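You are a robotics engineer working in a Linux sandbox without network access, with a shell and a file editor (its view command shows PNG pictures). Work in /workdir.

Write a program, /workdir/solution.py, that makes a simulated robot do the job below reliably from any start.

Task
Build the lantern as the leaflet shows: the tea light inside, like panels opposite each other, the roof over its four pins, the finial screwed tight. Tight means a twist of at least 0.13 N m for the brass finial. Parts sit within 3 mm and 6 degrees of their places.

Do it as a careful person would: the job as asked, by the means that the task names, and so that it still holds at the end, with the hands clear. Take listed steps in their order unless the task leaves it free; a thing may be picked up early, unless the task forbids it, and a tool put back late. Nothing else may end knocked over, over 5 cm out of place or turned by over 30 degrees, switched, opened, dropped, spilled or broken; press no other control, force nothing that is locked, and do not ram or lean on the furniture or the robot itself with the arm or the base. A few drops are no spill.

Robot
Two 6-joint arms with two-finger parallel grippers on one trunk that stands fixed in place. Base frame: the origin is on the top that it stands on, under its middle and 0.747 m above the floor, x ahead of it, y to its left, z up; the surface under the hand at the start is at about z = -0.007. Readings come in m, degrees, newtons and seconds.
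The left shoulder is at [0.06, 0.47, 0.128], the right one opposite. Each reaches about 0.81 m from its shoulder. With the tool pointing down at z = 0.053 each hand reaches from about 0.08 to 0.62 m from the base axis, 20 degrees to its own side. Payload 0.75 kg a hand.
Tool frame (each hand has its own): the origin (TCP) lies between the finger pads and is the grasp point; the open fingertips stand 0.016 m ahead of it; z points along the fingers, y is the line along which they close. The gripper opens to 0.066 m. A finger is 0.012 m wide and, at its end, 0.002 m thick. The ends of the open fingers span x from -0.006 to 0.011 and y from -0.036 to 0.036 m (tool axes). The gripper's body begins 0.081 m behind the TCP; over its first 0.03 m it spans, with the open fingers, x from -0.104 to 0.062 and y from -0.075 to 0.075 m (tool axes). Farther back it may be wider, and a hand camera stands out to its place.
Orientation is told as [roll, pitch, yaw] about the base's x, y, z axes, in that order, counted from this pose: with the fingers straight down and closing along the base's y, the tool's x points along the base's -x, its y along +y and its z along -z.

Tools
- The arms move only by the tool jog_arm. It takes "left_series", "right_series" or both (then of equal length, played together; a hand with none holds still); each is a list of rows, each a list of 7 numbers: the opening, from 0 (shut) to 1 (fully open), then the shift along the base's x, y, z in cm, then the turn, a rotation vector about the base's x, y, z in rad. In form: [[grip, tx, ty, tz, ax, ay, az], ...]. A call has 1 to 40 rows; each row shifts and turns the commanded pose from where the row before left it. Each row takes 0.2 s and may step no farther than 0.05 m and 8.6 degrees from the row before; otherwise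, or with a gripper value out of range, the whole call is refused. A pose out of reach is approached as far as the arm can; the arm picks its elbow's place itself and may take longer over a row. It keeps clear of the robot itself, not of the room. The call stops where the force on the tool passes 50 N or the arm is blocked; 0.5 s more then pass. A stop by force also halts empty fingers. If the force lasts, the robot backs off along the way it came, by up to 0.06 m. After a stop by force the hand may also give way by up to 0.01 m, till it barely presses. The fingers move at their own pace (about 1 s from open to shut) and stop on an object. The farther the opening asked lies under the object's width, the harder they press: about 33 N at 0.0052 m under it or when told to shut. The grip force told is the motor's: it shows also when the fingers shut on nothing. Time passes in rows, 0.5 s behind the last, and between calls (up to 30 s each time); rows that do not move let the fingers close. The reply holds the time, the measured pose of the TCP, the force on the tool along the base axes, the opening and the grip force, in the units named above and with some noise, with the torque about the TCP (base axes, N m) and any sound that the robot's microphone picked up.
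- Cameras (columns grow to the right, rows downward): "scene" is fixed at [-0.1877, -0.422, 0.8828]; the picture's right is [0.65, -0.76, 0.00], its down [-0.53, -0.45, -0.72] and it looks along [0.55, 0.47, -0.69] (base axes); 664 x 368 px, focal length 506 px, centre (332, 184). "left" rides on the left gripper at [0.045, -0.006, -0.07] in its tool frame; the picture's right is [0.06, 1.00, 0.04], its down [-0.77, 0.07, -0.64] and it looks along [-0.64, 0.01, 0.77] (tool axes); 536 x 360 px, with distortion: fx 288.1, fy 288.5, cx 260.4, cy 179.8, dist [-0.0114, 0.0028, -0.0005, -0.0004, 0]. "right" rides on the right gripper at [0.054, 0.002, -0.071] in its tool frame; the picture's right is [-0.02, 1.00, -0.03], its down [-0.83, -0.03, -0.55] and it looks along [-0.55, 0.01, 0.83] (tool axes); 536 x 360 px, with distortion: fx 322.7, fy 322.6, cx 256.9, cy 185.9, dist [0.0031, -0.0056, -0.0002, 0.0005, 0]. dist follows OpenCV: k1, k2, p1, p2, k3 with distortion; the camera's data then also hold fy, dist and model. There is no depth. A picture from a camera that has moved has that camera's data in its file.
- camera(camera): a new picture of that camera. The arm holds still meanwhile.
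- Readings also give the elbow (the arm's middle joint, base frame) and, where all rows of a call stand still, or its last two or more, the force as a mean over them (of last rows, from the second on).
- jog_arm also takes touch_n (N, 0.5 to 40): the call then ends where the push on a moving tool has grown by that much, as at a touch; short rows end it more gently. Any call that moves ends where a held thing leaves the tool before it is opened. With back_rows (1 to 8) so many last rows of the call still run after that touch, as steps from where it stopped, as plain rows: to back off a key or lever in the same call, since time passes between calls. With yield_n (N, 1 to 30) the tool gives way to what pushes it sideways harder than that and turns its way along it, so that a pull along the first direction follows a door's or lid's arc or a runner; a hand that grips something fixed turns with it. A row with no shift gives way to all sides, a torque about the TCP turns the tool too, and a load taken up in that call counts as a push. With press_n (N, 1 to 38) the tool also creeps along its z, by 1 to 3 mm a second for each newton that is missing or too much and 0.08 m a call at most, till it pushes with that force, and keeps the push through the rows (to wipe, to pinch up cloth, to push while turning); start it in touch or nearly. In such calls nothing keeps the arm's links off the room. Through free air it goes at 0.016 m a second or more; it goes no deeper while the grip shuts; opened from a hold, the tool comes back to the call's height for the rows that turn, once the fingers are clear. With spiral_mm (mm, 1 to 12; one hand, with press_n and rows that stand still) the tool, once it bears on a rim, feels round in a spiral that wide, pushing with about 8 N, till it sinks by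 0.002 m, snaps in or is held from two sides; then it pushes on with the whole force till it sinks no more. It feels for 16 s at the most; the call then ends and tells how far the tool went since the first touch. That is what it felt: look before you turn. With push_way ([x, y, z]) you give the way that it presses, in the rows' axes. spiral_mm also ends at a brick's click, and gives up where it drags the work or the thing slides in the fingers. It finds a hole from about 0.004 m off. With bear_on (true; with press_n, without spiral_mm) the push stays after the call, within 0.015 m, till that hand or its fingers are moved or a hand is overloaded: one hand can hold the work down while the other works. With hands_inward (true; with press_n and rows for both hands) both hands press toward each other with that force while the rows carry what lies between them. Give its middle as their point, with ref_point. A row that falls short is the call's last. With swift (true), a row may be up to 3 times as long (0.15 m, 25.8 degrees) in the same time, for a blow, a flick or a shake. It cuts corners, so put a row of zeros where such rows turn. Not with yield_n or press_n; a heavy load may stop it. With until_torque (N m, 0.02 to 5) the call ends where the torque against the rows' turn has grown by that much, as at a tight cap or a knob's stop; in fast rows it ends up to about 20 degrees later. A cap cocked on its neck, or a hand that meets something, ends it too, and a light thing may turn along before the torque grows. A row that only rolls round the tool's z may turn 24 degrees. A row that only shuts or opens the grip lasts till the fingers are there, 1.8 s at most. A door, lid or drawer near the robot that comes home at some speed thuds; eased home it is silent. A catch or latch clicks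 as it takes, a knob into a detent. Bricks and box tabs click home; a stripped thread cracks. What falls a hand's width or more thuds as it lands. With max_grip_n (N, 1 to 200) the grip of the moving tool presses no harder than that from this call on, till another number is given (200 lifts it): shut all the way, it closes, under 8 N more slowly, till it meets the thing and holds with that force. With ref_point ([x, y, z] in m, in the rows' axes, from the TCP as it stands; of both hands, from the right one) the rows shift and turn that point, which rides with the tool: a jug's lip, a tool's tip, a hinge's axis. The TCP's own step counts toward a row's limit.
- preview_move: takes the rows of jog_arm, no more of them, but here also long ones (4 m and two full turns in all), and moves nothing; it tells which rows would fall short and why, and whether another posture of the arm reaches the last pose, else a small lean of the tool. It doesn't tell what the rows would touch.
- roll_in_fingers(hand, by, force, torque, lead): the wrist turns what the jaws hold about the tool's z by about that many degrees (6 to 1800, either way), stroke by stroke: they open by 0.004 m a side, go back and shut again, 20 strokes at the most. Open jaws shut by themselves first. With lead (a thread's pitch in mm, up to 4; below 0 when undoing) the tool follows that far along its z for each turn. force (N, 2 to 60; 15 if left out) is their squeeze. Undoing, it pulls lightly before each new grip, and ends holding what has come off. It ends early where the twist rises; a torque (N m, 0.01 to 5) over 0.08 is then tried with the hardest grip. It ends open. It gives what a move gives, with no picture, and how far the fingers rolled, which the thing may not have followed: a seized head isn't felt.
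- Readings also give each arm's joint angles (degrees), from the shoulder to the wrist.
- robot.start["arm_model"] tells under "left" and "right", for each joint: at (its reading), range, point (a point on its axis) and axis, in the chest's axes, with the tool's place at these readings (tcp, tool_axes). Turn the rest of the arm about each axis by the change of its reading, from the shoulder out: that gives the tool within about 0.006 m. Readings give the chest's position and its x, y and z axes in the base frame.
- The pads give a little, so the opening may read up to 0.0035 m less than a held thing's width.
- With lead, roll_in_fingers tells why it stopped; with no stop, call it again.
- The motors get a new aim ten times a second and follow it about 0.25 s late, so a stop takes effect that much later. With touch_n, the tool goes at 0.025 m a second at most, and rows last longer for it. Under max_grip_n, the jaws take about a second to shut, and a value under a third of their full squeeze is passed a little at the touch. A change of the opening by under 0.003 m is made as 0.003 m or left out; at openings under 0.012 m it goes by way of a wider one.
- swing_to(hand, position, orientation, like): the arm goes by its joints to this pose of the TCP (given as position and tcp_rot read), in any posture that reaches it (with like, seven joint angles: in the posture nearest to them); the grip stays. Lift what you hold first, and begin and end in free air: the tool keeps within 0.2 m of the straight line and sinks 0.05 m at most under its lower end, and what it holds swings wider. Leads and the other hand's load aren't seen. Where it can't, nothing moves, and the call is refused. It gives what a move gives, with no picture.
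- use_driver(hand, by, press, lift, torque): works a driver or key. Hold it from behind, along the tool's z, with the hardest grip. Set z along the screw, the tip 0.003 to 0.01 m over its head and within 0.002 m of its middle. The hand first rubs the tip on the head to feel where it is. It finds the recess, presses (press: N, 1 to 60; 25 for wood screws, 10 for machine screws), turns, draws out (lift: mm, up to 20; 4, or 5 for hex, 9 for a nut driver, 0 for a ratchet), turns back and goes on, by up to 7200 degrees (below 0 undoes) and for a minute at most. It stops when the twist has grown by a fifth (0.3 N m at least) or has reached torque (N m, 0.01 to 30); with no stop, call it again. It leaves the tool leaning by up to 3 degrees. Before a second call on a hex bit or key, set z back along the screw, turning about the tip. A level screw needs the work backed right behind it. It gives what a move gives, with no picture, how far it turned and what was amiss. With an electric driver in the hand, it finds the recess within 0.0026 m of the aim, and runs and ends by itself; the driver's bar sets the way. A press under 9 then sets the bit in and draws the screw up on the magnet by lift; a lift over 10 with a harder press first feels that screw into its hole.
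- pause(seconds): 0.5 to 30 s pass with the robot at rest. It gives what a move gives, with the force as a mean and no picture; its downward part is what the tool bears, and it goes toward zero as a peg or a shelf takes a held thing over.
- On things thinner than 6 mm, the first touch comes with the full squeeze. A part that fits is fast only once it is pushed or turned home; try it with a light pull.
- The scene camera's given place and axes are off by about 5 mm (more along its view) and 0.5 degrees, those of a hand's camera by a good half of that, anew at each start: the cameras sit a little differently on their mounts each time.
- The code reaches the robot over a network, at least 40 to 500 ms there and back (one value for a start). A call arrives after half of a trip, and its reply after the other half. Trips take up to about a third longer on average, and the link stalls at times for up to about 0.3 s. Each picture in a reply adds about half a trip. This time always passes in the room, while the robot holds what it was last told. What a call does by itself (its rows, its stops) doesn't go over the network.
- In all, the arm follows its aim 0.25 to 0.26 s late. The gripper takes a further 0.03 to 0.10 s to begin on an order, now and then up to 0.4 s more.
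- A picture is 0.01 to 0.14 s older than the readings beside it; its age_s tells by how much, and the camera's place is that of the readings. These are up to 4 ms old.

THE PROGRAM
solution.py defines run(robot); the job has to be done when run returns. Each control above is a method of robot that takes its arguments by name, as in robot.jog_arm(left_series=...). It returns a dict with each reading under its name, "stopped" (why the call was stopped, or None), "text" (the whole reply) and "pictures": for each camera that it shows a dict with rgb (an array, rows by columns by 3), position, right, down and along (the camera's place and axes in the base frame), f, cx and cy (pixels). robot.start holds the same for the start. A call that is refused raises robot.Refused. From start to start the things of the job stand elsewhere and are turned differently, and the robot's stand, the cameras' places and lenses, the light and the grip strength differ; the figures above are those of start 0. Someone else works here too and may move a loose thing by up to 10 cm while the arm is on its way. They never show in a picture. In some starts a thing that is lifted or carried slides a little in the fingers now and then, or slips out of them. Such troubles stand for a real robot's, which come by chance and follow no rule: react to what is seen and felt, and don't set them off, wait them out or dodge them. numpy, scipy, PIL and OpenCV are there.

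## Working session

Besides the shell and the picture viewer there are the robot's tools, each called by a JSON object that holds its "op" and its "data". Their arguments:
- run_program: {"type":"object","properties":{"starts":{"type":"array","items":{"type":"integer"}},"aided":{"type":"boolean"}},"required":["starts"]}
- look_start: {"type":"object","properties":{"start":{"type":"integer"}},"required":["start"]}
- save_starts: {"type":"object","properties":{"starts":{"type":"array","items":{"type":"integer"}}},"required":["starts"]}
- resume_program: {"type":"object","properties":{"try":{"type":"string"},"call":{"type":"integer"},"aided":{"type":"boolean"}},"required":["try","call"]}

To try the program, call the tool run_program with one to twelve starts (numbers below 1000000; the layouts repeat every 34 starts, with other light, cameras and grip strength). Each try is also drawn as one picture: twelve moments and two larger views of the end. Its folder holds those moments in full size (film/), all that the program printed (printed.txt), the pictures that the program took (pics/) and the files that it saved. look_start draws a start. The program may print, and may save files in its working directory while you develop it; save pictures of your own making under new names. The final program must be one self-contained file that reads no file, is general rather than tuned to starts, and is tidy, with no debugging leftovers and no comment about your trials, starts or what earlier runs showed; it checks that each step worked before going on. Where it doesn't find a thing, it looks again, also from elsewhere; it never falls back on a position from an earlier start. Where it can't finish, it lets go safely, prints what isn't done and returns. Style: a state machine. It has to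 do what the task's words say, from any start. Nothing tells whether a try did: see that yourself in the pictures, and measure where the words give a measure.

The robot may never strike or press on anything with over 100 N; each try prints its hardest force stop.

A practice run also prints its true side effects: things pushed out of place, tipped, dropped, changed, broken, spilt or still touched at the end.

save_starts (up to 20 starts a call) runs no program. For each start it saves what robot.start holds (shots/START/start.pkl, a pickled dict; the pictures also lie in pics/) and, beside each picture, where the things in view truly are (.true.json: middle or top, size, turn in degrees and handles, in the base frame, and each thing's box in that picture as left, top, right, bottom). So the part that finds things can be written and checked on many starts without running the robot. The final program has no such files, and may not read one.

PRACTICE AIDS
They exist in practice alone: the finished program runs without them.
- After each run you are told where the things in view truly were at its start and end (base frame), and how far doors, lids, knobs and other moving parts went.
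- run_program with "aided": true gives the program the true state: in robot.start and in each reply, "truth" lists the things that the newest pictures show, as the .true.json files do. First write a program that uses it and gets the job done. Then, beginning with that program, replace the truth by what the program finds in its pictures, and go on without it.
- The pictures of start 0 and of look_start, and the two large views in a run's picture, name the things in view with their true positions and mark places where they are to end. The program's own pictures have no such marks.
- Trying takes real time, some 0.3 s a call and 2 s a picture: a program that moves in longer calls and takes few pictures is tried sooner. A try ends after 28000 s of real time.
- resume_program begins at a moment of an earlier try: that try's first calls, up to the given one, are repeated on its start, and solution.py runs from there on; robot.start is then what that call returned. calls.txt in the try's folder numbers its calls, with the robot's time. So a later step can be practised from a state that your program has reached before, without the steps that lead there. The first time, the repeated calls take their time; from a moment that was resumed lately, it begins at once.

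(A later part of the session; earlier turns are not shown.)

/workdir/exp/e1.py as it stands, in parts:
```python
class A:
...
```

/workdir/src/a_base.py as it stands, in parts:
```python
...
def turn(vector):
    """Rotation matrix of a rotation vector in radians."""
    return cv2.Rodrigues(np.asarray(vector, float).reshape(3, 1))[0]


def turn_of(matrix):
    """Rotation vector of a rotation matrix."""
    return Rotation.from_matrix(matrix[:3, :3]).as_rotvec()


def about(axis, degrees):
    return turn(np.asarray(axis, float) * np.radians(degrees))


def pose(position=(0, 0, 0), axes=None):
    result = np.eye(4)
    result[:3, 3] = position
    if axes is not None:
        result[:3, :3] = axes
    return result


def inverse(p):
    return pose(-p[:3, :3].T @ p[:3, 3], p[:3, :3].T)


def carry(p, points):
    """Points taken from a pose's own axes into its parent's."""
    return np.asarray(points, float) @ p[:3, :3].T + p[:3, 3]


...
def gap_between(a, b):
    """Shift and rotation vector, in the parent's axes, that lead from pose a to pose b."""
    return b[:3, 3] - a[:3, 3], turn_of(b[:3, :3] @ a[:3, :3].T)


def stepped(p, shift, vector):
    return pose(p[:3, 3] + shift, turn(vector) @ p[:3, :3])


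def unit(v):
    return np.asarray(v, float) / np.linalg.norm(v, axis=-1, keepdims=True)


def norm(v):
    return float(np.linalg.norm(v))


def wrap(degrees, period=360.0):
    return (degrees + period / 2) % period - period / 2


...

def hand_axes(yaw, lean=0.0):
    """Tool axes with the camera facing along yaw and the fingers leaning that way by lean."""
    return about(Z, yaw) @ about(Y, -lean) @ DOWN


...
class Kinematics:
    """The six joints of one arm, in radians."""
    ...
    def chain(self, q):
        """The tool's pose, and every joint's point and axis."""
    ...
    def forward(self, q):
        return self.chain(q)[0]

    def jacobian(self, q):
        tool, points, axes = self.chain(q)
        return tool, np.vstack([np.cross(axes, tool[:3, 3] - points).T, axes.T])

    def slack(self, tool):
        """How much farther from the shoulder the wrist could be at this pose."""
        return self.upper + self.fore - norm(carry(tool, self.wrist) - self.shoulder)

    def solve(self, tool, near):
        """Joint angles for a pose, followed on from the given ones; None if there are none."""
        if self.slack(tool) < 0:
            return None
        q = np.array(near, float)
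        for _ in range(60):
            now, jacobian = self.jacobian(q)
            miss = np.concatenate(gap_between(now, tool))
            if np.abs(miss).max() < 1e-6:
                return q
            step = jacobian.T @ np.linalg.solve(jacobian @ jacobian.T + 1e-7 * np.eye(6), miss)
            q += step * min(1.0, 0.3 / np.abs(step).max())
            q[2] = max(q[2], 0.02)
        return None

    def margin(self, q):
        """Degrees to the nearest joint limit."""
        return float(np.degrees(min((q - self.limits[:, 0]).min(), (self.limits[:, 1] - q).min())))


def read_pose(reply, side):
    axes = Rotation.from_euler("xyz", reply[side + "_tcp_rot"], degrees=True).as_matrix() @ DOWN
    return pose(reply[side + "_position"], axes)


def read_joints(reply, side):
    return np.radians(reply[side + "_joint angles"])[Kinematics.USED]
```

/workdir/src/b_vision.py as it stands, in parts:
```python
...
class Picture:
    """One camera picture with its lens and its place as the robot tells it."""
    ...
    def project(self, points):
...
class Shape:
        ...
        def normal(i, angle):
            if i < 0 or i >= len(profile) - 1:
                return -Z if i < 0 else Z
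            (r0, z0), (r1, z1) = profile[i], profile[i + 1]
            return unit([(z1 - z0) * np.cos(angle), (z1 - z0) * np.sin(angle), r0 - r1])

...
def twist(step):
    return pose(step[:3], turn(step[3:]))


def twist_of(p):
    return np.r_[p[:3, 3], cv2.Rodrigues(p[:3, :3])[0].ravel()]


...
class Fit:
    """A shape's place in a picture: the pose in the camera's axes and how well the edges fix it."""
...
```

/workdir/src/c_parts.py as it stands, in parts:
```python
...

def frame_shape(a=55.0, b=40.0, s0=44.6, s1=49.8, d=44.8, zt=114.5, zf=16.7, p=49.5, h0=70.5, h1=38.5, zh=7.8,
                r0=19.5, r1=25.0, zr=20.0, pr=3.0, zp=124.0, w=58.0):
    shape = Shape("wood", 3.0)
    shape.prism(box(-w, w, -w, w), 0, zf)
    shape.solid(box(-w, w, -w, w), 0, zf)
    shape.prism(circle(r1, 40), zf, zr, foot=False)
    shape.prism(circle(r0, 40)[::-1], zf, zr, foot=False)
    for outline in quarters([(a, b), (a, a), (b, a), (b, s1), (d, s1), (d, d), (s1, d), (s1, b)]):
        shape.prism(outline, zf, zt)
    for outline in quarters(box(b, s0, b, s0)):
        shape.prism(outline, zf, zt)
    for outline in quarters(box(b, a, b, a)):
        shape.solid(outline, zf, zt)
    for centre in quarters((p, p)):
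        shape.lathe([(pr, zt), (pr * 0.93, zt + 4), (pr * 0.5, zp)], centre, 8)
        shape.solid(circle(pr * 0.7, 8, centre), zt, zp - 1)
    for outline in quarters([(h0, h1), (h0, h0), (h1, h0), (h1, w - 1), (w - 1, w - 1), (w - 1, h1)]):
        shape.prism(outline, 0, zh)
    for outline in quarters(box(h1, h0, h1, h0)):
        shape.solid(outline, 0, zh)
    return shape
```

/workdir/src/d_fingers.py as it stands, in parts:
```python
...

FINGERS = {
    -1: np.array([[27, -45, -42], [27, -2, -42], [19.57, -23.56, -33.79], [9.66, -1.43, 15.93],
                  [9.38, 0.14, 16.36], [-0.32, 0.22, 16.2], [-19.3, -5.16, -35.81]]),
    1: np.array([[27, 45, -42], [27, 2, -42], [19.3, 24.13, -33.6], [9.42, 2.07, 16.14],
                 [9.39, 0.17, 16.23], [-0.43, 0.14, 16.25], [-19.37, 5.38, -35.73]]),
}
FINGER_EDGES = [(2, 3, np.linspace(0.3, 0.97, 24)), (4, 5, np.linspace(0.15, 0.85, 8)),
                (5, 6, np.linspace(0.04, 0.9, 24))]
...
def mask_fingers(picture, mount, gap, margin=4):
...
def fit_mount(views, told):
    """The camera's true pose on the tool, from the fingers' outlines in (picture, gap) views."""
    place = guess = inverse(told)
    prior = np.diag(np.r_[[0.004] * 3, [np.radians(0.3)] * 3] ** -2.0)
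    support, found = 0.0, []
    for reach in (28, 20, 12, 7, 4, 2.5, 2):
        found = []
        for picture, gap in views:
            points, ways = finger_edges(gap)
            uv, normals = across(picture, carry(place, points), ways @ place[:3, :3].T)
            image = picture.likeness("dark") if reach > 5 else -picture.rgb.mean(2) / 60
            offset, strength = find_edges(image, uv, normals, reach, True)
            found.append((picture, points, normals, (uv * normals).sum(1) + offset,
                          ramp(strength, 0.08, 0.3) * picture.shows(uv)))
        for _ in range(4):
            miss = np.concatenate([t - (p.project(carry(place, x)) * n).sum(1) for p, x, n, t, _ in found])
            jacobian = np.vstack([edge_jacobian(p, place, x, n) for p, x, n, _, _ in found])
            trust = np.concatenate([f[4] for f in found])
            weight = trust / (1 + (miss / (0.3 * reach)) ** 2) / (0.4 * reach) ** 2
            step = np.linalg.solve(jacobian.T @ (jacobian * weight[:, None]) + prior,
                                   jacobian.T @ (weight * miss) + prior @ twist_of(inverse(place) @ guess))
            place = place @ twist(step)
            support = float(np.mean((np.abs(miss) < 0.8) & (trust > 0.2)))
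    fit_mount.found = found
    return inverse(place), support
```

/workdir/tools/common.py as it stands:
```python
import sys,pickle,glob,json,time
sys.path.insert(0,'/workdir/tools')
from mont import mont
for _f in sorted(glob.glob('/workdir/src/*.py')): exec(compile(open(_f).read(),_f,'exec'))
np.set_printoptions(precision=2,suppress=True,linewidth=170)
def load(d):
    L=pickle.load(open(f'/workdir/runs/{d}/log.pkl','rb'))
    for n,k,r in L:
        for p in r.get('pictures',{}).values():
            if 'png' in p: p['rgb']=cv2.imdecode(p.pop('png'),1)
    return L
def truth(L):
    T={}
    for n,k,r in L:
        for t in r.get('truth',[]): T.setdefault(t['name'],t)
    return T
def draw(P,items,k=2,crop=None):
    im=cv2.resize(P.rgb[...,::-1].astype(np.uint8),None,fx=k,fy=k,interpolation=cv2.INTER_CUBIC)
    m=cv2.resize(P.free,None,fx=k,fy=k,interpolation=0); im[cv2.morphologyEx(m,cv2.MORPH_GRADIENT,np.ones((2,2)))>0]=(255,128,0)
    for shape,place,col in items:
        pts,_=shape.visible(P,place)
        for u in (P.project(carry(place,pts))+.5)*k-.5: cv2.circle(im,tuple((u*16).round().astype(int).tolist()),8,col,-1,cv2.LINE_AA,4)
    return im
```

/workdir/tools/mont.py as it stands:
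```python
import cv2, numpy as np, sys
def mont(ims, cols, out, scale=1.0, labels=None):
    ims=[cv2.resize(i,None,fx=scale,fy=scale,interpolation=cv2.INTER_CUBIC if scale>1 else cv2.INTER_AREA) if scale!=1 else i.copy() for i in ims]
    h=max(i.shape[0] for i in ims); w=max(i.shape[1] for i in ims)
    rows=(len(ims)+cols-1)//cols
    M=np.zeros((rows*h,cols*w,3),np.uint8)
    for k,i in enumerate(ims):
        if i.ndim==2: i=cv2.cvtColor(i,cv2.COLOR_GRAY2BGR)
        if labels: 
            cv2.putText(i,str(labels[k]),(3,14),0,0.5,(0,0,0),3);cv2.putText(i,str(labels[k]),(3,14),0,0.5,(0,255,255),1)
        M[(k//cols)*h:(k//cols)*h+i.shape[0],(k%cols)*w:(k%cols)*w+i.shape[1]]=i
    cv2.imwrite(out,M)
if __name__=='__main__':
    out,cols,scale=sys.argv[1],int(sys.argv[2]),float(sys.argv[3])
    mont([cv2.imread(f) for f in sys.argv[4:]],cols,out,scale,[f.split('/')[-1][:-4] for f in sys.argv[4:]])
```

View /workdir/view/a.jpg

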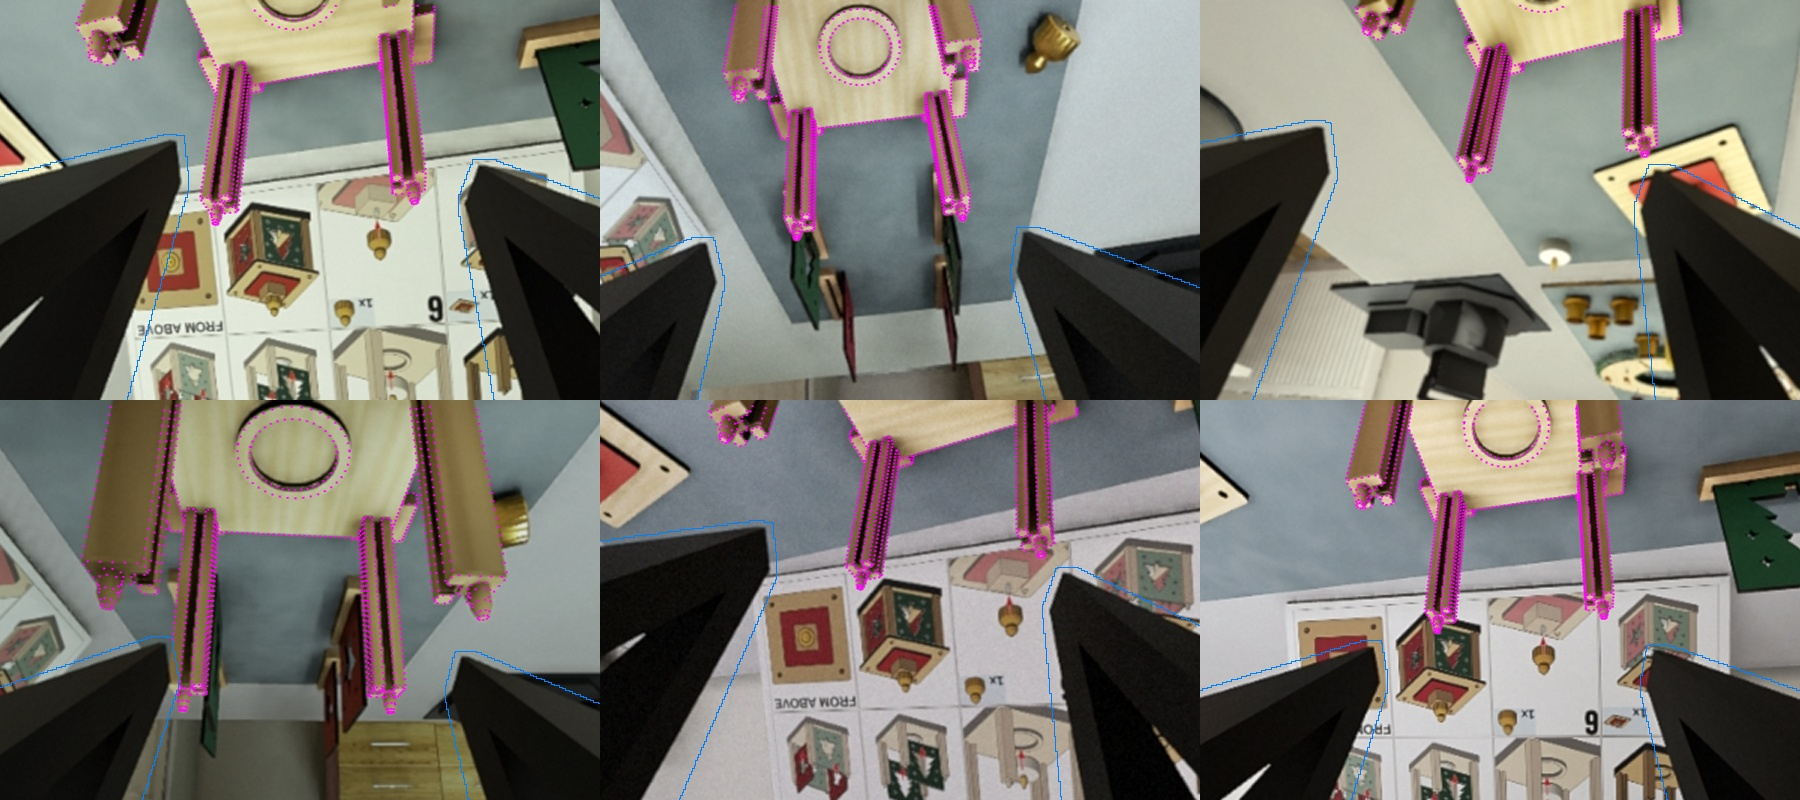

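```bash
cd /workdir
cat > /tmp/n.py <<'E'
exec(open('/workdir/tools/common.py').read())
from scipy.optimize import least_squares
out=pickle.load(open('/tmp/fits.pkl','rb'))
def basis(K,q,tool,groups):
    _,pts,ax=K.chain(q)
    J=np.vstack([np.cross(ax,tool[:3,3]-pts).T,ax.T])
    masses=[(.8,(pts[1]*.3+pts[2]*.7),2),(.75,(pts[2]+pts[4])/2,3),(1.0,carry(tool,[-.005,0,-.11]),6)]
    tq=np.array([sum(m*9.81*ax[j]@np.cross(c-pts[j],-Z) for m,c,n in masses if j<n) for j in range(6)])
    B=[];S=[]
    if 'o' in groups: B+=list(J.T);S+=[.04]*6
    if 'g' in groups: B+=[J[:,j]*tq[j] for j in (1,2,3,4)];S+=[.005,.01,.03,.03]
    if 'b' in groups:
        B+=[np.r_[np.cross(a,tool[:3,3]-pts[0]),a] for a in (X,Y)];S+=[.02]*2
    if 'l' in groups:
        B+=[np.r_[unit(pts[2]-pts[1]),0,0,0],np.r_[ax[3],0,0,0],np.r_[ax[1],0,0,0]];S+=[.005]*3
    if 's' in groups:
        B+=[J[:,j]*np.tanh(tq[j]/.05) for j in (3,4)];S+=[.01]*2
    if 'q' in groups:
        B+=[J[:,j]*(q[j]-np.radians([55,20,65,0,85,0][j])) for j in range(6)];S+=[.02]*6
    if 'h' in groups:
        B+=[J[:,j]*f(q[j]) for j in range(6) for f in (np.sin,np.cos)];S+=[.01]*12
    return np.array(B).T*S,np.array(S)
for groups in ['o','og','ogm','ogms','ogmb','ogml','ogmq','ogmh']:
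  line=[]
  for key,o in out.items():
    K=o['K'];D=[]
    for a in o['R']:
        q0=read_joints(a['r'],key[1]); B,S=basis(K,q0,a['tool'],groups); D.append((a['tool'],B,a['place']))
    n=len(S)
    def res(x,raw=False):
        F=o['F']@twist(np.r_[x[n:n+3]*.0005,0,0,x[n+3]*.006]);s=o['s']*(1+.005*x[n+4])
        M=twist(x[n+5:]*np.r_[[.003]*3,[.02]*3]*('m' in groups))@o['M'];r=[]
        for tool,B,pl in D:
            d=B@x[:n];pl=pl.copy();pl[:3,3]*=s
            g=gap_between(stepped(tool,d[:3],d[3:]),F@inverse(pl)@inverse(M));r.append(np.r_[g[0]*1000,np.degrees(g[1])])
        if raw: return np.array(r)
        return np.r_[(np.array(r)/[.2,.2,.2,.08,.08,.08]).ravel(),x]
    r=least_squares(res,np.zeros(n+11),max_nfev=4);E=res(r.x,True);line.append(np.sqrt((E**2).mean(0)))
    if groups in('ogm','ogms'): print(key[0][4:],key[1][0],np.degrees(r.x[:n]*S),'s%.1f'%r.x[n+4],r.x[n+5:n+8]*3,np.degrees(r.x[n+8:]*.02))
  print(groups,np.mean(line,0),np.max(line,0))
E
python3 /tmp/n.py
```

```text
o [0.75 0.67 0.65 0.13 0.13 0.11] [1.95 2.01 1.5  0.27 0.25 0.22]
og [0.66 0.6  0.5  0.15 0.13 0.11] [1.71 1.86 0.69 0.33 0.24 0.21]
start0 l [-0.36  0.53 -1.26 -0.55  1.68  2.24 -0.01  0.22 -0.34 -0.03] s0.7 [-1.56  0.04 -0.84] [ 0.13  0.11 -0.56]
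start0 r [-0.23 -0.42  1.28  1.04 -0.56  0.59 -0.   -0.21  0.25 -0.18] s0.7 [-1.53  0.03 -0.33] [-0.11 -0.1   2.  ]
start1 l [-0.2   0.   -0.4   0.94  0.01  3.59  0.02  0.04  0.08  0.1 ] s0.7 [-1.56 -0.33 -0.54] [ 0.08  0.08 -0.71]
start1 r [-0.78 -0.59  0.47  1.83 -0.02 -1.05  0.01 -0.03  0.23  0.07] s-0.0 [-1.49 -0.11  0.94] [-0.14  0.01 -0.01]
start8 l [ 0.56 -0.15 -0.69 -2.74  0.92  2.87  0.02  0.23  0.12  0.23] s0.4 [-1.84 -0.39  1.17] [ 0.17  0.3  -0.8 ]
start8 r [ 0.46 -0.07 -0.8   0.15 -0.46 -0.6   0.02  0.01  0.12  0.06] s1.2 [-0.65 -0.38 -0.33] [ 0.06  0.24 -0.2 ]
start6 l [-0.91 -2.29  2.96  4.8  -2.21  1.53  0.07 -0.34  1.42 -0.69] s0.9 [-1.85 -0.43 -1.12] [ 0.11 -0.23  0.4 ]
start6 r [ 0.49  0.04  0.08  0.49 -1.52  2.39  0.01 -0.09  0.1  -0.05] s0.1 [-1.45 -0.24 -0.16] [-0.01  0.08  0.35]
ogm [0.39 0.39 0.31 0.1  0.08 0.06] [1.52 1.64 0.62 0.35 0.19 0.2 ]
start0 l [-0.36  0.53 -1.26 -0.55  1.69  2.22 -0.01  0.22 -0.41  0.02  0.02 -0.03] s0.7 [-1.55  0.05 -0.84] [ 0.14  0.11 -0.57]
start0 r [-0.22 -0.41  1.28  1.04 -0.53  0.58 -0.   -0.21  0.32 -0.19 -0.02 -0.03] s0.6 [-1.54  0.01 -0.29] [-0.1  -0.1   2.02]
start1 l [-0.21  0.02 -0.41  0.94 -0.08  3.64  0.02  0.04  0.02  0.05  0.01  0.11] s0.8 [-1.54 -0.3  -0.57] [ 0.08  0.08 -0.65]
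start1 r [-0.77 -0.59  0.4   1.83 -0.06 -1.08  0.01 -0.01  0.26 -0.04 -0.01  0.06] s-0.0 [-1.49 -0.1   0.95] [-0.14  0.01  0.03]
start8 l [ 0.55 -0.15 -0.69 -2.73  0.92  2.77  0.02  0.23  0.01  0.21  0.03  0.  ] s0.4 [-1.82 -0.38  1.15] [ 0.18  0.3  -0.89]
start8 r [ 0.46 -0.07 -0.78  0.15 -0.44 -0.6   0.02  0.    0.1   0.1   0.01 -0.02] s1.2 [-0.65 -0.38 -0.34] [ 0.06  0.24 -0.21]
start6 l [-0.93 -2.28  2.96  4.81 -2.34  1.52  0.07 -0.35  1.   -0.92  0.12  0.24] s0.9 [-1.78 -0.42 -1.09] [ 0.13 -0.23  0.45]
start6 r [ 0.49  0.02  0.02  0.48 -1.53  2.45  0.01 -0.08 -0.07 -0.08  0.06  0.02] s0.2 [-1.42 -0.22 -0.25] [-0.03  0.08  0.27]
ogms [0.4  0.38 0.31 0.1  0.08 0.06] [1.6  1.52 0.62 0.35 0.22 0.2 ]
ogmb [0.35 0.36 0.2  0.05 0.05 0.06] [1.42 1.58 0.36 0.13 0.09 0.22]
ogml [0.35 0.37 0.28 0.05 0.05 0.06] [1.34 1.62 0.55 0.09 0.09 0.2 ]
ogmq [0.37 0.36 0.29 0.07 0.06 0.07] [1.46 1.5  0.59 0.22 0.11 0.25]
ogmh [0.37 0.35 0.28 0.07 0.06 0.07] [1.5  1.47 0.59 0.23 0.14 0.19]
```

```bash
cd /workdir && cat > /tmp/n.py <<'E'
exec(open('/workdir/tools/common.py').read())
from scipy.optimize import least_squares
out=pickle.load(open('/tmp/fits.pkl','rb'))
def torque(K,q):
    tool,pts,ax=K.chain(q)
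    masses=[(.8,(pts[1]*.3+pts[2]*.7),2),(.75,(pts[2]+pts[4])/2,3),(1.0,carry(tool,[-.005,0,-.11]),6)]
    return np.array([sum(m*9.81*ax[j]@np.cross(c-pts[j],-Z) for m,c,n in masses if j<n) for j in range(6)])
for groups in ['om','ogm','ogmb']:
  line=[]
  for key,o in out.items():
    K=o['K'];D=[]
    for a in o['R']:
        q0=read_joints(a['r'],key[1]); D.append((q0,torque(K,q0),inverse(K.forward(q0))@a['tool'],a['place']))
    S=np.r_[[.04]*6,np.array([0,.005,.01,.03,.03,0])*('g' in groups),np.array([.02,.02])*('b' in groups)];n=14
    def res(x,raw=False):
        F=o['F']@twist(np.r_[x[n:n+3]*.0005,0,0,x[n+3]*.006]);s=o['s']*(1+.005*x[n+4])
        M=twist(x[n+5:]*np.r_[[.003]*3,[.005]*3]*('m' in groups))@o['M'];r=[];y=x[:n]*S
        B=pose(K.points[0])@twist(np.r_[0,0,0,y[12:],0])@pose(-K.points[0])
        for q,tq,rest,pl in D:
            pl=pl.copy();pl[:3,3]*=s
            g=gap_between(B@K.forward(q+y[:6]+y[6:12]*tq)@rest,F@inverse(pl)@inverse(M));r.append(np.r_[g[0]*1000,np.degrees(g[1])])
        if raw: return np.array(r)
        return np.r_[(np.array(r)/[.2,.2,.2,.08,.08,.08]).ravel(),x]
    r=least_squares(res,np.zeros(n+11),max_nfev=8,loss='soft_l1',f_scale=2);E=res(r.x,True);line.append(np.sqrt((E**2).mean(0)))
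    if groups in('ogm',): 
        print(key[0][4:],key[1][0],np.degrees(r.x[:n]*S)[[0,1,2,3,4,5,7,8,9,10]],'s%.1f'%r.x[n+4],r.x[n+5:n+8]*3,np.degrees(r.x[n+8:]*.005),line[-1])
        if line[-1][0]>1: print(E[:,0],E[:,1])
  print(groups,np.median(line,0),np.max(line,0))
E
python3 /tmp/n.py
```

```text
om [0.77 0.61 0.77 0.22 0.18 0.26] [3.31 2.22 1.61 0.89 0.28 0.57]
start0 l [-0.59  0.43 -0.16  0.06  0.91  1.63 -0.01 -0.03 -0.21  0.06] s0.0 [-1.05  0.21 -0.11] [ 0.01  0.01 -0.03] [0.85 1.01 0.77 0.97 0.48 0.62]
start0 r [-0.33 -0.08 -0.11  1.29 -0.05  1.39 -0.   -0.04 -0.07 -0.03] s0.0 [-0.53  0.09  0.04] [-0.01 -0.    0.02] [0.84 0.36 0.49 0.39 0.17 0.84]
start1 l [-0.4  -0.03 -0.08  1.5   0.25  2.39  0.01 -0.03 -0.13 -0.03] s0.1 [-1.12 -0.59  0.09] [ 0.01  0.01 -0.04] [0.56 0.28 0.45 0.48 0.33 1.84]
start1 r [-0.68 -0.19 -0.01  1.52  0.18 -0.93 -0.01 -0.01 -0.17  0.02] s0.0 [-0.44 -0.47  0.04] [-0.02 -0.01 -0.01] [0.6  0.59 0.41 0.21 0.37 0.7 ]
start8 l [ 0.5   0.84 -0.31 -2.67  1.08  3.45 -0.04 -0.01 -0.44  0.34] s0.1 [-1.9  -0.55 -0.02] [ 0.01  0.07 -0.05] [0.5  0.58 0.35 0.26 0.22 0.11]
start8 r [ 0.49 -0.55  0.11  0.11 -0.38 -0.54  0.04 -0.06  0.52 -0.24] s0.3 [-0.61 -0.1   1.1 ] [ 0.06  0.   -0.01] [0.47 0.7  0.37 0.24 0.23 0.04]
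start6 l [-0.01 -0.8   0.11  3.53  0.12  1.75 -0.01  0.01  0.08 -0.03] s-0.0 [-0.32 -0.31 -0.18] [ 0.01 -0.02 -0.03] [4.35 2.04 2.15 2.39 0.48 0.73]
[ 3.19  2.77  4.73  4.7   1.99  5.69  5.65  4.5   5.22  3.89  4.59  5.8   6.08  6.44  4.22  2.36  3.26  3.17 -3.43  2.77  2.02  2.65  4.69  4.38  4.94  4.43  4.88  4.57
  4.04  4.63] [ 0.75 -0.32  2.2   0.37 -0.86  1.45  0.86  0.35  1.63  1.21  1.22  1.37  2.07  2.52 -0.49  0.34  2.98  2.53 -8.41  2.13  1.73  1.79  0.22  0.18  0.27  0.14  0.21  0.02
 -0.17 -0.02]
start6 r [ 0.41 -0.01 -0.23  0.66 -0.87  1.64  0.02 -0.07 -0.03 -0.11] s0.0 [-0.37  0.38  0.17] [-0.   -0.01  0.03] [0.92 0.39 0.45 0.44 0.2  1.48]
ogm [0.72 0.58 0.45 0.42 0.28 0.71] [4.35 2.04 2.15 2.39 0.48 1.84]
ogmb [0.69 0.49 0.49 0.39 0.22 0.67] [3.02 2.01 2.   2.15 0.57 2.03]
```

```bash
cd /workdir && sed -i "s/max_nfev=8,loss='soft_l1',f_scale=2/max_nfev=10,x_scale=30/; s/    for a in o\['R'\]:/    if key==('005_start6','left') and len(o['R'])==30: a=o['R'].pop(18); print(a['r']['left_joint angles'],a['r']['left_wrist_force'],a['r']['stopped'],twist_of(inverse(a['tool'])@read_pose(a['r'],'left'))*1000)\n    for a in o['R']:/" /tmp/n.py && python3 /tmp/n.py
```

```text
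[60.4, 48.4, 0.0, 15.4, -8.2, 116.9, -99.3] [-3.0, 5.6, -0.7] None [-0.04  0.02 -0.16  1.01 -0.85 -1.33]
om [0.24 0.21 0.25 0.04 0.06 0.04] [0.3  0.29 0.57 0.07 0.12 0.1 ]
start0 l [-0.35  0.15 -0.76 -0.54  1.66  2.96  0.01  0.18  0.01 -0.02] s1.0 [-1.36 -0.17 -0.19] [ 0.11  0.04 -0.02] [0.19 0.23 0.18 0.04 0.05 0.04]
start0 r [-0.22 -0.43  1.28  1.04 -0.57  2.51 -0.   -0.21  0.26 -0.18] s0.7 [-1.53  0.08 -0.28] [-0.1  -0.1   0.08] [0.25 0.18 0.28 0.06 0.05 0.04]
start1 l [-0.2  -0.01 -0.42  0.94 -0.01  4.23  0.02  0.05  0.09  0.12] s0.8 [-1.56 -0.34 -0.47] [ 0.08  0.08 -0.07] [0.19 0.16 0.16 0.04 0.04 0.05]
start1 r [-0.78 -0.62  0.38  1.83 -0.   -1.03  0.01 -0.    0.27  0.08] s-0.0 [-1.5  -0.12  1.08] [-0.14  0.   -0.03] [0.29 0.17 0.55 0.09 0.08 0.05]
start8 l [ 0.55 -0.2  -0.64 -2.71  0.95  3.62  0.03  0.24  0.13  0.2 ] s0.4 [-1.81 -0.43  1.3 ] [ 0.18  0.3  -0.05] [0.25 0.2  0.21 0.05 0.05 0.04]
start8 r [ 0.46  0.02 -1.08  0.14 -0.46 -0.79  0.02  0.06  0.07  0.06] s1.1 [-0.72 -0.43 -0.24] [ 0.05  0.26 -0.03] [0.21 0.29 0.2  0.05 0.05 0.02]
start6 l [-0.99 -0.59  1.75  4.89 -2.19  0.71 -0.01 -0.39  0.37 -0.04] s0.7 [-1.28 -0.59 -0.69] [ 0.15 -0.07 -0.04] [0.3  0.2  0.51 0.12 0.07 0.1 ]
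start6 r [ 0.5   0.15 -0.09  0.45 -1.57  2.66  0.01 -0.06  0.06 -0.02] s0.1 [-1.45 -0.26  0.02] [-0.01  0.08  0.06] [0.19 0.19 0.22 0.04 0.05 0.03]
ogm [0.23 0.2  0.22 0.05 0.05 0.04] [0.3  0.29 0.55 0.12 0.08 0.1 ]
ogmb [0.19 0.18 0.17 0.04 0.04 0.04] [0.26 0.29 0.25 0.08 0.07 0.09]
```

```bash
cd /workdir
cat > /tmp/f.py <<'E'
exec(open('/workdir/tools/common.py').read())
np.set_printoptions(precision=2)
for d,h in [('005_start0','left'),('005_start8','right')]:
  L=load(d)
  K=Kinematics(L[0][2],h)
  for hyp in ['rv','xyz','XYZ','r3','r2']:
    C=read_pose(L[0][2],h);E=[];TQ=[]
    for i,(n,k,r) in enumerate(L):
        if n=='jog_arm' and h+'_series' in k:
            for row in k[h+'_series']:
                w=np.array(row[4:]);R={'rv':lambda:turn(w),'r3':lambda:turn(w.round(3)),'r2':lambda:turn(w.round(2))}.get(hyp,lambda:Rotation.from_euler(hyp,w).as_matrix())()
                C=pose(C[:3,3]+np.array(row[1:4])/100,R@C[:3,:3])
            g=gap_between(C,read_pose(r,h));E.append(np.r_[g[0]*1000,np.degrees(g[1])])
            J=K.jacobian(read_joints(r,h))[1]
            TQ.append(np.r_[J.T@np.r_[r[h+'_wrist_force'],r[h+'_wrist_torque']],np.degrees(np.linalg.solve(J,np.concatenate(g)))])
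    E=np.array(E);print(d,hyp,E[25:65].mean(0))
    if hyp=='rv':
        TQ=np.array(TQ);A=TQ[25:65];fit=np.array([np.polyfit(A[:,6+j],A[:,j],1) for j in range(6)])
        print('Nm/deg',fit[:,0],'res deg',[round(float(np.std(A[:,j]-np.polyval(fit[j],A[:,6+j]))/fit[j,0]),2) for j in range(6)],'tq range',A[:,:6].min(0),A[:,:6].max(0))
        if h=='left':
          for t in TQ[:26]: print(t[:6],t[6:])
E
python3 /tmp/f.py
```

```text
005_start0 rv [ 0.51  2.62 -4.24  0.3   1.44 -0.16]
Nm/deg [ 1.04 -0.29  5.42 -0.18 -2.33  0.02] res deg [0.35, -2.12, 0.18, -0.77, -0.57, 1.39] tq range [-0.89 -1.22 -3.02 -0.47 -1.97 -0.06] [0.63 1.5  3.34 0.24 2.06 0.05]
[ 0.09 -0.17 -2.26  0.08 -1.01  0.07] [ 0.2   0.84 -0.64 -0.07  0.43  0.3 ]
[-0.41  0.71  2.86 -0.08  1.63  0.01] [-0.2  -0.67  0.93  0.84  0.1  -0.82]
[ 0.18  0.49  1.92 -0.02  1.9   0.04] [-0.34  0.64 -1.07  0.98  1.01  0.22]
[ 0.19  0.27 -2.92 -0.3  -2.07 -0.01] [-0.09  1.64 -0.25  0.14 -0.02 -0.52]
[ 1.    1.38  3.27 -0.31  2.53 -0.01] [-0.36  1.   -1.18  0.97  1.34  0.54]
[-0.85  1.56  3.46  0.14  2.81 -0.06] [ 0.07 -0.24  0.75 -0.47 -0.51 -0.17]
[-0.05 -1.91 -1.66 -0.03 -0.32  0.04] [-0.05 -0.7   0.6   0.51 -0.43 -0.  ]
[ 0.87  0.22 -2.36 -0.1  -2.06  0.02] [ 0.04  1.48  0.19 -0.41 -0.58 -0.25]
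[ 1.05  1.01  3.29 -0.05  2.11 -0.01] [-0.34  0.48 -0.63  0.96  1.15 -0.04]
[-1.38  1.86  3.5   0.46  2.86 -0.03] [ 0.18 -0.3   0.87 -0.47 -0.28 -0.59]
[ 0.44  1.33  0.71  0.07 -0.28  0.04] [-0.38  1.04  0.48  0.82  0.14 -0.56]
[-0.51  0.48  2.89 -0.08  1.97 -0.01] [-0.28 -0.67  1.14  0.34 -0.34 -0.41]
[ 1.06  1.49  3.64 -0.24  2.41 -0.  ] [-0.37  0.13  0.33  0.95  0.74 -0.27]
[-0.95  0.89  2.36  0.24  1.62 -0.03] [-0.02 -0.58  1.53 -0.44 -0.52 -0.06]
[0.09 1.3  3.56 0.03 2.39 0.06] [ 0.17 -1.    1.86 -0.51 -1.09  0.06]
[0.49 0.02 0.87 0.22 1.13 0.01] [-0.25 -0.09  0.44  0.73  0.14  0.06]
[-0.2  -0.1  -2.83  0.19 -1.74 -0.01] [-0.42  1.56  0.04  0.96  0.56 -1.09]
[-0.7   1.57  3.5   0.    2.91  0.01] [-0.68  1.12 -1.61  0.9   2.04 -0.34]
[0.21 1.87 3.34 0.14 3.21 0.01] [-0.4   1.81 -2.99  0.59  2.59 -0.98]
[ 0.79 -1.29 -3.99 -0.13 -3.49  0.03] [-0.48  3.74 -2.9   0.42  2.88 -0.79]
[ 0.32 -0.37 -3.1  -0.01 -2.18 -0.  ] [ 0.19  2.63 -1.3  -0.53  2.17  0.38]
[0.5  0.59 1.73 0.09 1.76 0.03] [-0.26  1.63 -2.56  0.38  2.64 -0.37]
[-0.06 -1.95 -4.38 -0.09 -3.6   0.01] [-0.2   3.63 -2.72 -0.17  2.85 -0.13]
[ 0.51 -0.18 -2.95  0.23 -2.13 -0.02] [-0.48  2.09 -1.04  0.66  1.   -0.96]
[-0.03 -0.27 -2.94  0.17 -1.79 -0.04] [-0.6   1.92 -0.77  0.71  1.31 -0.49]
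[-0.28 -0.27 -2.48  0.08 -1.5  -0.01] [-0.67  1.49 -0.35  0.9   0.94 -0.82]
005_start0 xyz [ 0.51  2.62 -4.24 -2.08 12.78 -0.29]
005_start0 XYZ [ 0.51  2.62 -4.24  2.16 -9.97 -0.04]
005_start0 r3 [ 0.51  2.62 -4.24 -0.49  1.27  0.69]
005_start0 r2 [ 0.51  2.62 -4.24  1.19 10.39  3.63]
005_start8 rv [ 0.   -1.96  0.64 -0.22  1.64  0.17]
Nm/deg [ 0.98 -0.32  5.07 -0.04 -3.12  0.01] res deg [0.32, -2.23, 0.22, -3.74, -0.38, 3.77] tq range [-0.66 -1.34 -3.34 -0.29 -2.12 -0.08] [0.91 1.62 3.32 0.26 1.94 0.05]
005_start8 xyz [ 0.   -1.96  0.64  0.88  6.27  1.44]
005_start8 XYZ [ 0.   -1.96  0.64 -1.24 -3.02 -1.03]
005_start8 r3 [ 0.   -1.96  0.64 -0.03  0.28  0.04]
005_start8 r2 [ 0.   -1.96  0.64 -0.91  1.22  0.61]
```

```bash
cd /workdir
python3 - <<'E'
s=open('/workdir/src/a_base.py').read()
a=s.index('    def solve(self, tool, near):');b=s.index('    def margin')
s=s[:a]+'''    def solve(self, tool):
        """Joint angles for a pose, with the elbow up and the wrist bent as at the start; or None."""
        reach = carry(tool, self.wrist) - self.shoulder
        if not 0.1 < norm(reach) < self.upper + self.fore:
            return None
        axes = self.axes
        upper, fore = self.points[2] - self.shoulder, self.points[4] - self.points[2]
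        change = np.zeros(6)
        change[0] = angle_about(axes[0], upper + fore, reach)
        bend = np.arccos((reach @ reach - self.upper ** 2 - self.fore ** 2) / (2 * self.upper * self.fore))
        change[2] = bend - angle_about(axes[2], upper, fore)
        waist = turn(axes[0] * change[0])
        change[1] = angle_about(axes[1], upper + turn(axes[2] * change[2]) @ fore, waist.T @ reach)
        rest = (waist @ turn(axes[1] * (change[1] + change[2]))).T @ tool[:3, :3] @ self.tool[:3, :3].T
        bent = angle_about(axes[4], axes[3], axes[5])
        change[4] = np.sign(bent) * np.arccos(np.clip(axes[3] @ rest @ axes[5], -1, 1)) - bent
        pitch = turn(axes[4] * change[4])
        change[3] = angle_about(axes[3], pitch @ axes[5], rest @ axes[5])
        change[5] = angle_about(axes[5], axes[4], (turn(axes[3] * change[3]) @ pitch).T @ rest @ axes[4])
        return wrap(self.zero + change, 2 * np.pi)

    def polish(self, q, tool):
        """Roughly known joint angles, made to agree with a pose."""
        now, jacobian = self.jacobian(q)
        weight = np.r_[[0.0001] * 3, [0.001] * 3] ** -2.0
        miss = np.concatenate(gap_between(now, tool))
        return q + np.linalg.solve(jacobian.T * weight @ jacobian + 1e6 * np.eye(6), jacobian.T @ (weight * miss))

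    def weight_torques(self, q):
        tool, points, axes = self.chain(q)
        masses = ((0.8, 0.3 * points[1] + 0.7 * points[2], 2), (0.75, (points[2] + points[4]) / 2, 3),
                  (1.0, carry(tool, [-0.005, 0, -0.11]), 6))
        levers = sum(mass * (centre - points) * (np.arange(6) < count)[:, None] for mass, centre, count in masses)
        return 9.81 * (axes[:, 1] * levers[:, 0] - axes[:, 0] * levers[:, 1])

'''+s[b:]
s=s.replace('''def hand_axes(''','''def angle_about(axis, a, b):
    """Radians about an axis that take the direction a to b."""
    return np.arctan2(np.linalg.det([axis, a, b]), a @ b - (a @ axis) * (b @ axis))


def hand_axes(''')
s=s.replace('''    return Rotation.from_matrix(matrix[:3, :3]).as_rotvec()''','''    return cv2.Rodrigues(np.array(matrix[:3, :3]))[0].ravel()''')
open('/workdir/src/a_base.py','w').write(s)
s=open('/workdir/src/c_parts.py').read()
a=s.index('def frame_shape(');b=s.index('    shape = Shape')
s=s[:a]+'''def frame_shape(a=54.38, b=39.70, s0=45.02, s1=49.12, d=44.38, zt=114.5, zf=16.03, p=48.98, h0=69.79, h1=38.19, zh=9.07,
                r0=19.88, r1=25.47, zr=20.8, pr=3.14, zp=124.25, w=58.0):
'''+s[b:]
open('/workdir/src/c_parts.py','w').write(s)
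s=open('/workdir/src/d_fingers.py').read()
a=s.index('FINGERS = {');b=s.index('FINGER_EDGES')
s=s[:a]+'''FINGERS = {
    -1: np.array([[26, -45, -42], [26, -2, -42], [18.17, -23.76, -33.89], [8.26, -1.63, 15.83],
                  [7.98, -0.06, 16.26], [-1.72, 0.02, 16.1], [-20.7, -5.36, -35.91]]),
    1: np.array([[26, 45, -42], [26, 2, -42], [17.9, 23.93, -33.7], [8.02, 1.87, 16.04],
                 [7.99, -0.03, 16.13], [-1.83, -0.06, 16.15], [-20.77, 5.18, -35.83]]),
}
'''+s[b:]
s=s.replace("    fit_mount.found = found\n","").replace("    support, found = 0.0, []\n","    support = 0.0\n")
open('/workdir/src/d_fingers.py','w').write(s)
E
cat > src/e_arm.py <<'E'
# -------------------------------------------------------------------- arms

FULL_GAP = 0.066
FRICTION = np.radians([0.17, 1.0, 0.47, 0.14, 0.26, 0.22])
ERROR_SPREAD = np.r_[np.radians([0.7, 0.7, 1.2, 2.5, 1.6, 3.0]), np.radians([0.04, 0.2, 0.25, 0.2]),
                     np.radians([0.1, 0.1]), [0.0005, 0.0004, 0.0007], np.radians([0.15, 0.15, 0.15])]


class Trouble(Exception):
    """A step did not work; the state machine decides what comes next."""


class Arm:
    """One arm: where it truly is, and moves that make up for friction and sag."""

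    def __init__(self, robot, side):
        self.robot, self.side = robot, side
        self.sign = 1 if side == "left" else -1
        self.model = Kinematics(robot.start, side)
        self.errors = np.zeros(len(ERROR_SPREAD))
        self.read(robot.start)
        self.command = read_pose(robot.start, side)
        self.sag = np.radians([0, 0.5, 0, 0, 0, 0])
        self.grip = 1.0
        self.told_mount = inverse(self.model.forward(self.q)) @ Picture(robot.start["pictures"][side]).told
        self.mount = self.told_mount
        self.load = None

    def read(self, reply):
        self.q = self.model.polish(read_joints(reply, self.side), read_pose(reply, self.side))
        self.gap = reply[self.side + "_finger_gap"]
        self.force = np.array(reply[self.side + "_wrist_force"])
        self.torque = np.array(reply[self.side + "_wrist_torque"])
        self.stopped = reply["stopped"]

    def bends(self, q, errors):
        return errors[:6] + np.r_[0, errors[6:10], 0] * self.model.weight_torques(q)

    def stand(self, errors):
        foot = self.model.points[0]
        return pose(foot, turn([*errors[10:12], 0])) @ pose(-foot)

    def tool_at(self, q, errors=None):
        errors = self.errors if errors is None else errors
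        return self.stand(errors) @ self.model.forward(q + self.bends(q, errors)) @ twist(errors[12:])

    @property
    def tool(self):
        return self.tool_at(self.q)

    def joints_for(self, tool, slack=0.012):
        """The readings at which the tool truly has this pose; None if it is out of easy reach."""
        plain = inverse(self.stand(self.errors)) @ tool @ inverse(twist(self.errors[12:]))
        q = self.model.solve(plain) if self.model.slack(plain) > slack else None
        if q is None or q[4] < 0.2:
            return None
        q = q - self.bends(q - self.errors[:6], self.errors)
        return q if self.model.margin(q) > 2.5 else None

    def look(self):
        """A picture from this hand's camera, with the camera's true place."""
        picture = Picture(self.robot.camera(camera=self.side)["pictures"][self.side])
        picture.q = self.q = self.model.polish(self.q, picture.told @ inverse(self.told_mount))
        picture.place = self.tool @ self.mount
        picture.arm = self
        mask_fingers(picture, self.mount, self.gap)
        return picture

    def row_to(self, aim):
        """Rows that take the commanded pose to the given joint angles."""
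        shift, vector = gap_between(self.command, self.model.forward(aim))
        count = int(max(norm(shift) / 0.048, norm(vector) / 0.145)) + 1
        shift, vector = (shift / count).round(5), (vector / count).round(4)
        self.command = stepped(self.command, shift * count, vector * count)
        return [[self.grip, *(shift * 100).tolist(), *vector.tolist()]] * count

    def send(self, rows, **options):
        for first in range(0, len(rows), 40):
            self.read(self.robot.jog_arm(**{self.side + "_series": rows[first:first + 40]}, **options))
            if self.stopped:
                self.command = self.model.forward(self.q)
                raise Trouble(f"the {self.side} arm was stopped: {self.stopped}")

    def rest(self, count=1, **options):
        self.send([[self.grip, 0, 0, 0, 0, 0, 0]] * count, **options)

    def follow(self, path, rest=1):
        """Go through a list of joint angles, one row each, aiming past each joint's friction."""
        start, aim = self.q, self.model.solve(self.command)
        lead = np.zeros(6) if aim is None else (aim + self.sag - start).clip(-FRICTION, FRICTION)
        rows, before = [], start
        for q in path:
            moving = np.abs(q - before) > 0.0003
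            wanted = np.where(moving, np.sign(q - before) * FRICTION, lead)
            if not rows and np.abs(wanted - lead).max() > 0.004:
                rows += self.row_to(start - self.sag + 0.2 * lead + 0.8 * wanted)
            lead, before = wanted, np.where(moving, q, before)
            rows += self.row_to(before - self.sag + lead)
        self.send(rows + [[self.grip, 0, 0, 0, 0, 0, 0]] * rest)
        return self.q - before

    def learn_sag(self, miss):
        self.sag = self.sag + miss

    def line_to(self, goal, step=0.02, slack=0.006):
        """Joint angles along the straight way to a pose."""
        start = self.tool
        shift, vector = gap_between(start, goal)
        count = int(max(norm(shift) / step, norm(vector) / (5 * step))) + 1
        path = [self.joints_for(stepped(start, shift * k / count, vector * k / count), slack)
                for k in range(1, count + 1)]
        if any(q is None for q in path):
            raise Trouble(f"out of the {self.side} arm's reach")
        return path

    def move(self, goal, step=0.02, free=True, rest=1):
        """Go straight to a pose; in free air, what is missed is put down to sag."""
        miss = self.follow(self.line_to(goal, step), rest)
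        if free:
            self.learn_sag(miss)

    def miss(self, goal, point=(0, 0, 0)):
        """Distance from a pose, measured at a point that rides with the tool, with the turn counted in."""
        tool = self.tool
        return norm(carry(goal, point) - carry(tool, point)) + 0.04 * norm(gap_between(tool, goal)[1])

    def settle(self, goal, within=0.0006, point=(0, 0, 0), tries=8):
        for _ in range(tries):
            if self.miss(goal, point) < within:
                return True
            self.move(goal, 0.01)
        return self.miss(goal, point) < within

    def set_gap(self, gap, force=200):
        self.grip = float(np.clip(gap / FULL_GAP, 0, 1))
        self.rest(2, max_grip_n=force)


class Calibration:
    """Both arms' joint errors, the parts' scale and the frame's place, from pictures of the frame."""

    def __init__(self, arms, frame):
        self.arms = arms
        self.first = frame
        self.spread = np.r_[0.03, 0.03, 0.008, 0.2, 0.03, ERROR_SPREAD, ERROR_SPREAD]
        self.values = np.zeros(len(self.spread))
        self.views = []

    def frame(self, values=None):
        values = self.values if values is None else values
        return self.first @ twist(np.r_[values[:3], 0, 0, values[3]])

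    def columns(self, arm):
        return 5 + len(ERROR_SPREAD) * self.arms.index(arm) + np.arange(len(ERROR_SPREAD))

    def add(self, fit):
        slop = np.diag(np.r_[[0.0002] * 3, [0.0007] * 3] ** 2)
        weight = np.linalg.inv(np.linalg.inv(fit.information + 1e-3 * np.eye(6)) + slop)
        self.views.append((fit.picture.arm, fit.picture.q, fit.place, np.linalg.cholesky(weight).T))

    def residual(self, view, values):
        arm, q, place, root = view
        expected = inverse(arm.tool_at(q, values[self.columns(arm)]) @ arm.mount) @ self.frame(values)
        expected[:3, 3] /= 1 + values[4]
        return root @ twist_of(inverse(place) @ expected)

    def solve(self, rounds=2):
        for _ in range(rounds):
            matrix, pull = np.diag(self.spread ** -2.0), -self.values / self.spread ** 2
            for view in self.views:
                columns = np.r_[np.arange(5), self.columns(view[0])]
                residual = self.residual(view, self.values)
                nudged = self.values + 1e-4 * np.eye(len(self.values))[columns]
                jacobian = np.array([self.residual(view, v) - residual for v in nudged]).T / 1e-4
                weight = 1 / max(1.0, norm(residual) / 4)
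                matrix[np.ix_(columns, columns)] += weight * jacobian.T @ jacobian
                pull[columns] -= weight * jacobian.T @ residual
            self.values = self.values + np.linalg.solve(matrix, pull)
        for arm in self.arms:
            arm.errors = self.values[self.columns(arm)]
        return float(np.median([norm(self.residual(view, self.values)) for view in self.views]))
E
python3 - <<'E'
exec(open('/workdir/tools/common.py').read())
L=load('005_start0')
print(truth(L)['lantern board'],truth(L)['lantern leaflet'])
for d in ('005_start8','005_start6'): print(truth(load(d))['lantern board'])
class R: start=L[0][2]
for h in ('left','right'):
    a=Arm(R,h);rng=np.random.default_rng(0);a.errors=rng.normal(0,1,18)*ERROR_SPREAD;E=[];t=time.time()
    for i in range(200):
        q=np.radians(rng.uniform([-10,-20,30,-120,20,-160],[90,50,130,120,115,160]))
        T=a.tool_at(q);q2=a.joints_for(T)
        E.append(np.concatenate(gap_between(T,a.tool_at(q2))))
    print(np.abs(E).max(0)*1000,(time.time()-t)/200)
ims=[];lab=[]
for f in sorted(glob.glob('/workdir/shots/*/start.pkl')):
    s=pickle.load(open(f,'rb'));P=Picture(s['pictures']['scene'])
    t=[a for a in json.load(open(f[:-9]+'pics/000_scene.true.json'))['things'] if a['name']=='lantern leaflet']
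    if not t: continue
    T=pose(t[0]['centre'],about(Z,t[0]['yaw']))
    uv=P.project(carry(inverse(P.told)@T,[[-.21,.04,.13],[.21,.04,.13],[.21,-.096,-.13],[-.21,-.096,-.13]]))
    ims.append(cv2.warpPerspective(P.rgb[...,::-1].astype(np.uint8),cv2.getPerspectiveTransform(uv.astype(np.float32),np.float32([[0,0],[200,0],[200,140],[0,140]])),(200,140)));lab.append(f.split('/')[3])
mont(ims,8,'/workdir/view/a.jpg',1,lab)
E
```

```text
{'name': 'lantern board', 'centre': [0.375, 0.055, 0.003], 'size': [0.749, 0.286, 0.021], 'yaw': -94.0, 'tilt': 0, 'foot_top_z': [-0.007, 0.013]} {'name': 'lantern leaflet', 'centre': [0.648, 0.015, 0.125], 'size': [0.42, 0.193, 0.265], 'yaw': -93.0, 'tilt': 0, 'foot_top_z': [-0.007, 0.258]}
{'name': 'lantern board', 'centre': [0.297, 0.044, 0.001], 'size': [0.704, 0.269, 0.019], 'yaw': -83.0, 'tilt': 0, 'foot_top_z': [-0.009, 0.01]}
{'name': 'lantern board', 'centre': [0.338, -0.002, 0.007], 'size': [0.759, 0.289, 0.021], 'yaw': -89.0, 'tilt': 0, 'foot_top_z': [-0.003, 0.018]}Traceback (most recent call last):
  File "<stdin>", line 11, in <module>
  File "/workdir/src/e_arm.py", line 45, in tool_at
    return self.stand(errors) @ self.model.forward(q + self.bends(q, errors)) @ twist(errors[12:])
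                                                       ~~~~~~~~~~^^^^^^^^^^^
  File "/workdir/src/e_arm.py", line 37, in bends
    return errors[:6] + np.r_[0, errors[6:10], 0] * self.model.weight_torques(q)
                                                    ~~~~~~~~~~~~~~~~~~~~~~~~~^^^
  File "/workdir/src/a_base.py", line 155, in weight_torques
    tool, points, axes = self.chain(q)
                         ~~~~~~~~~~^^^
  File "/workdir/src/a_base.py", line 108, in chain
    for point, axis, angle in zip(self.points, self.axes, q - self.zero):
                                                          ~~^~~~~~~~~~~
TypeError: unsupported operand type(s) for -: 'NoneType' and 'float'
```

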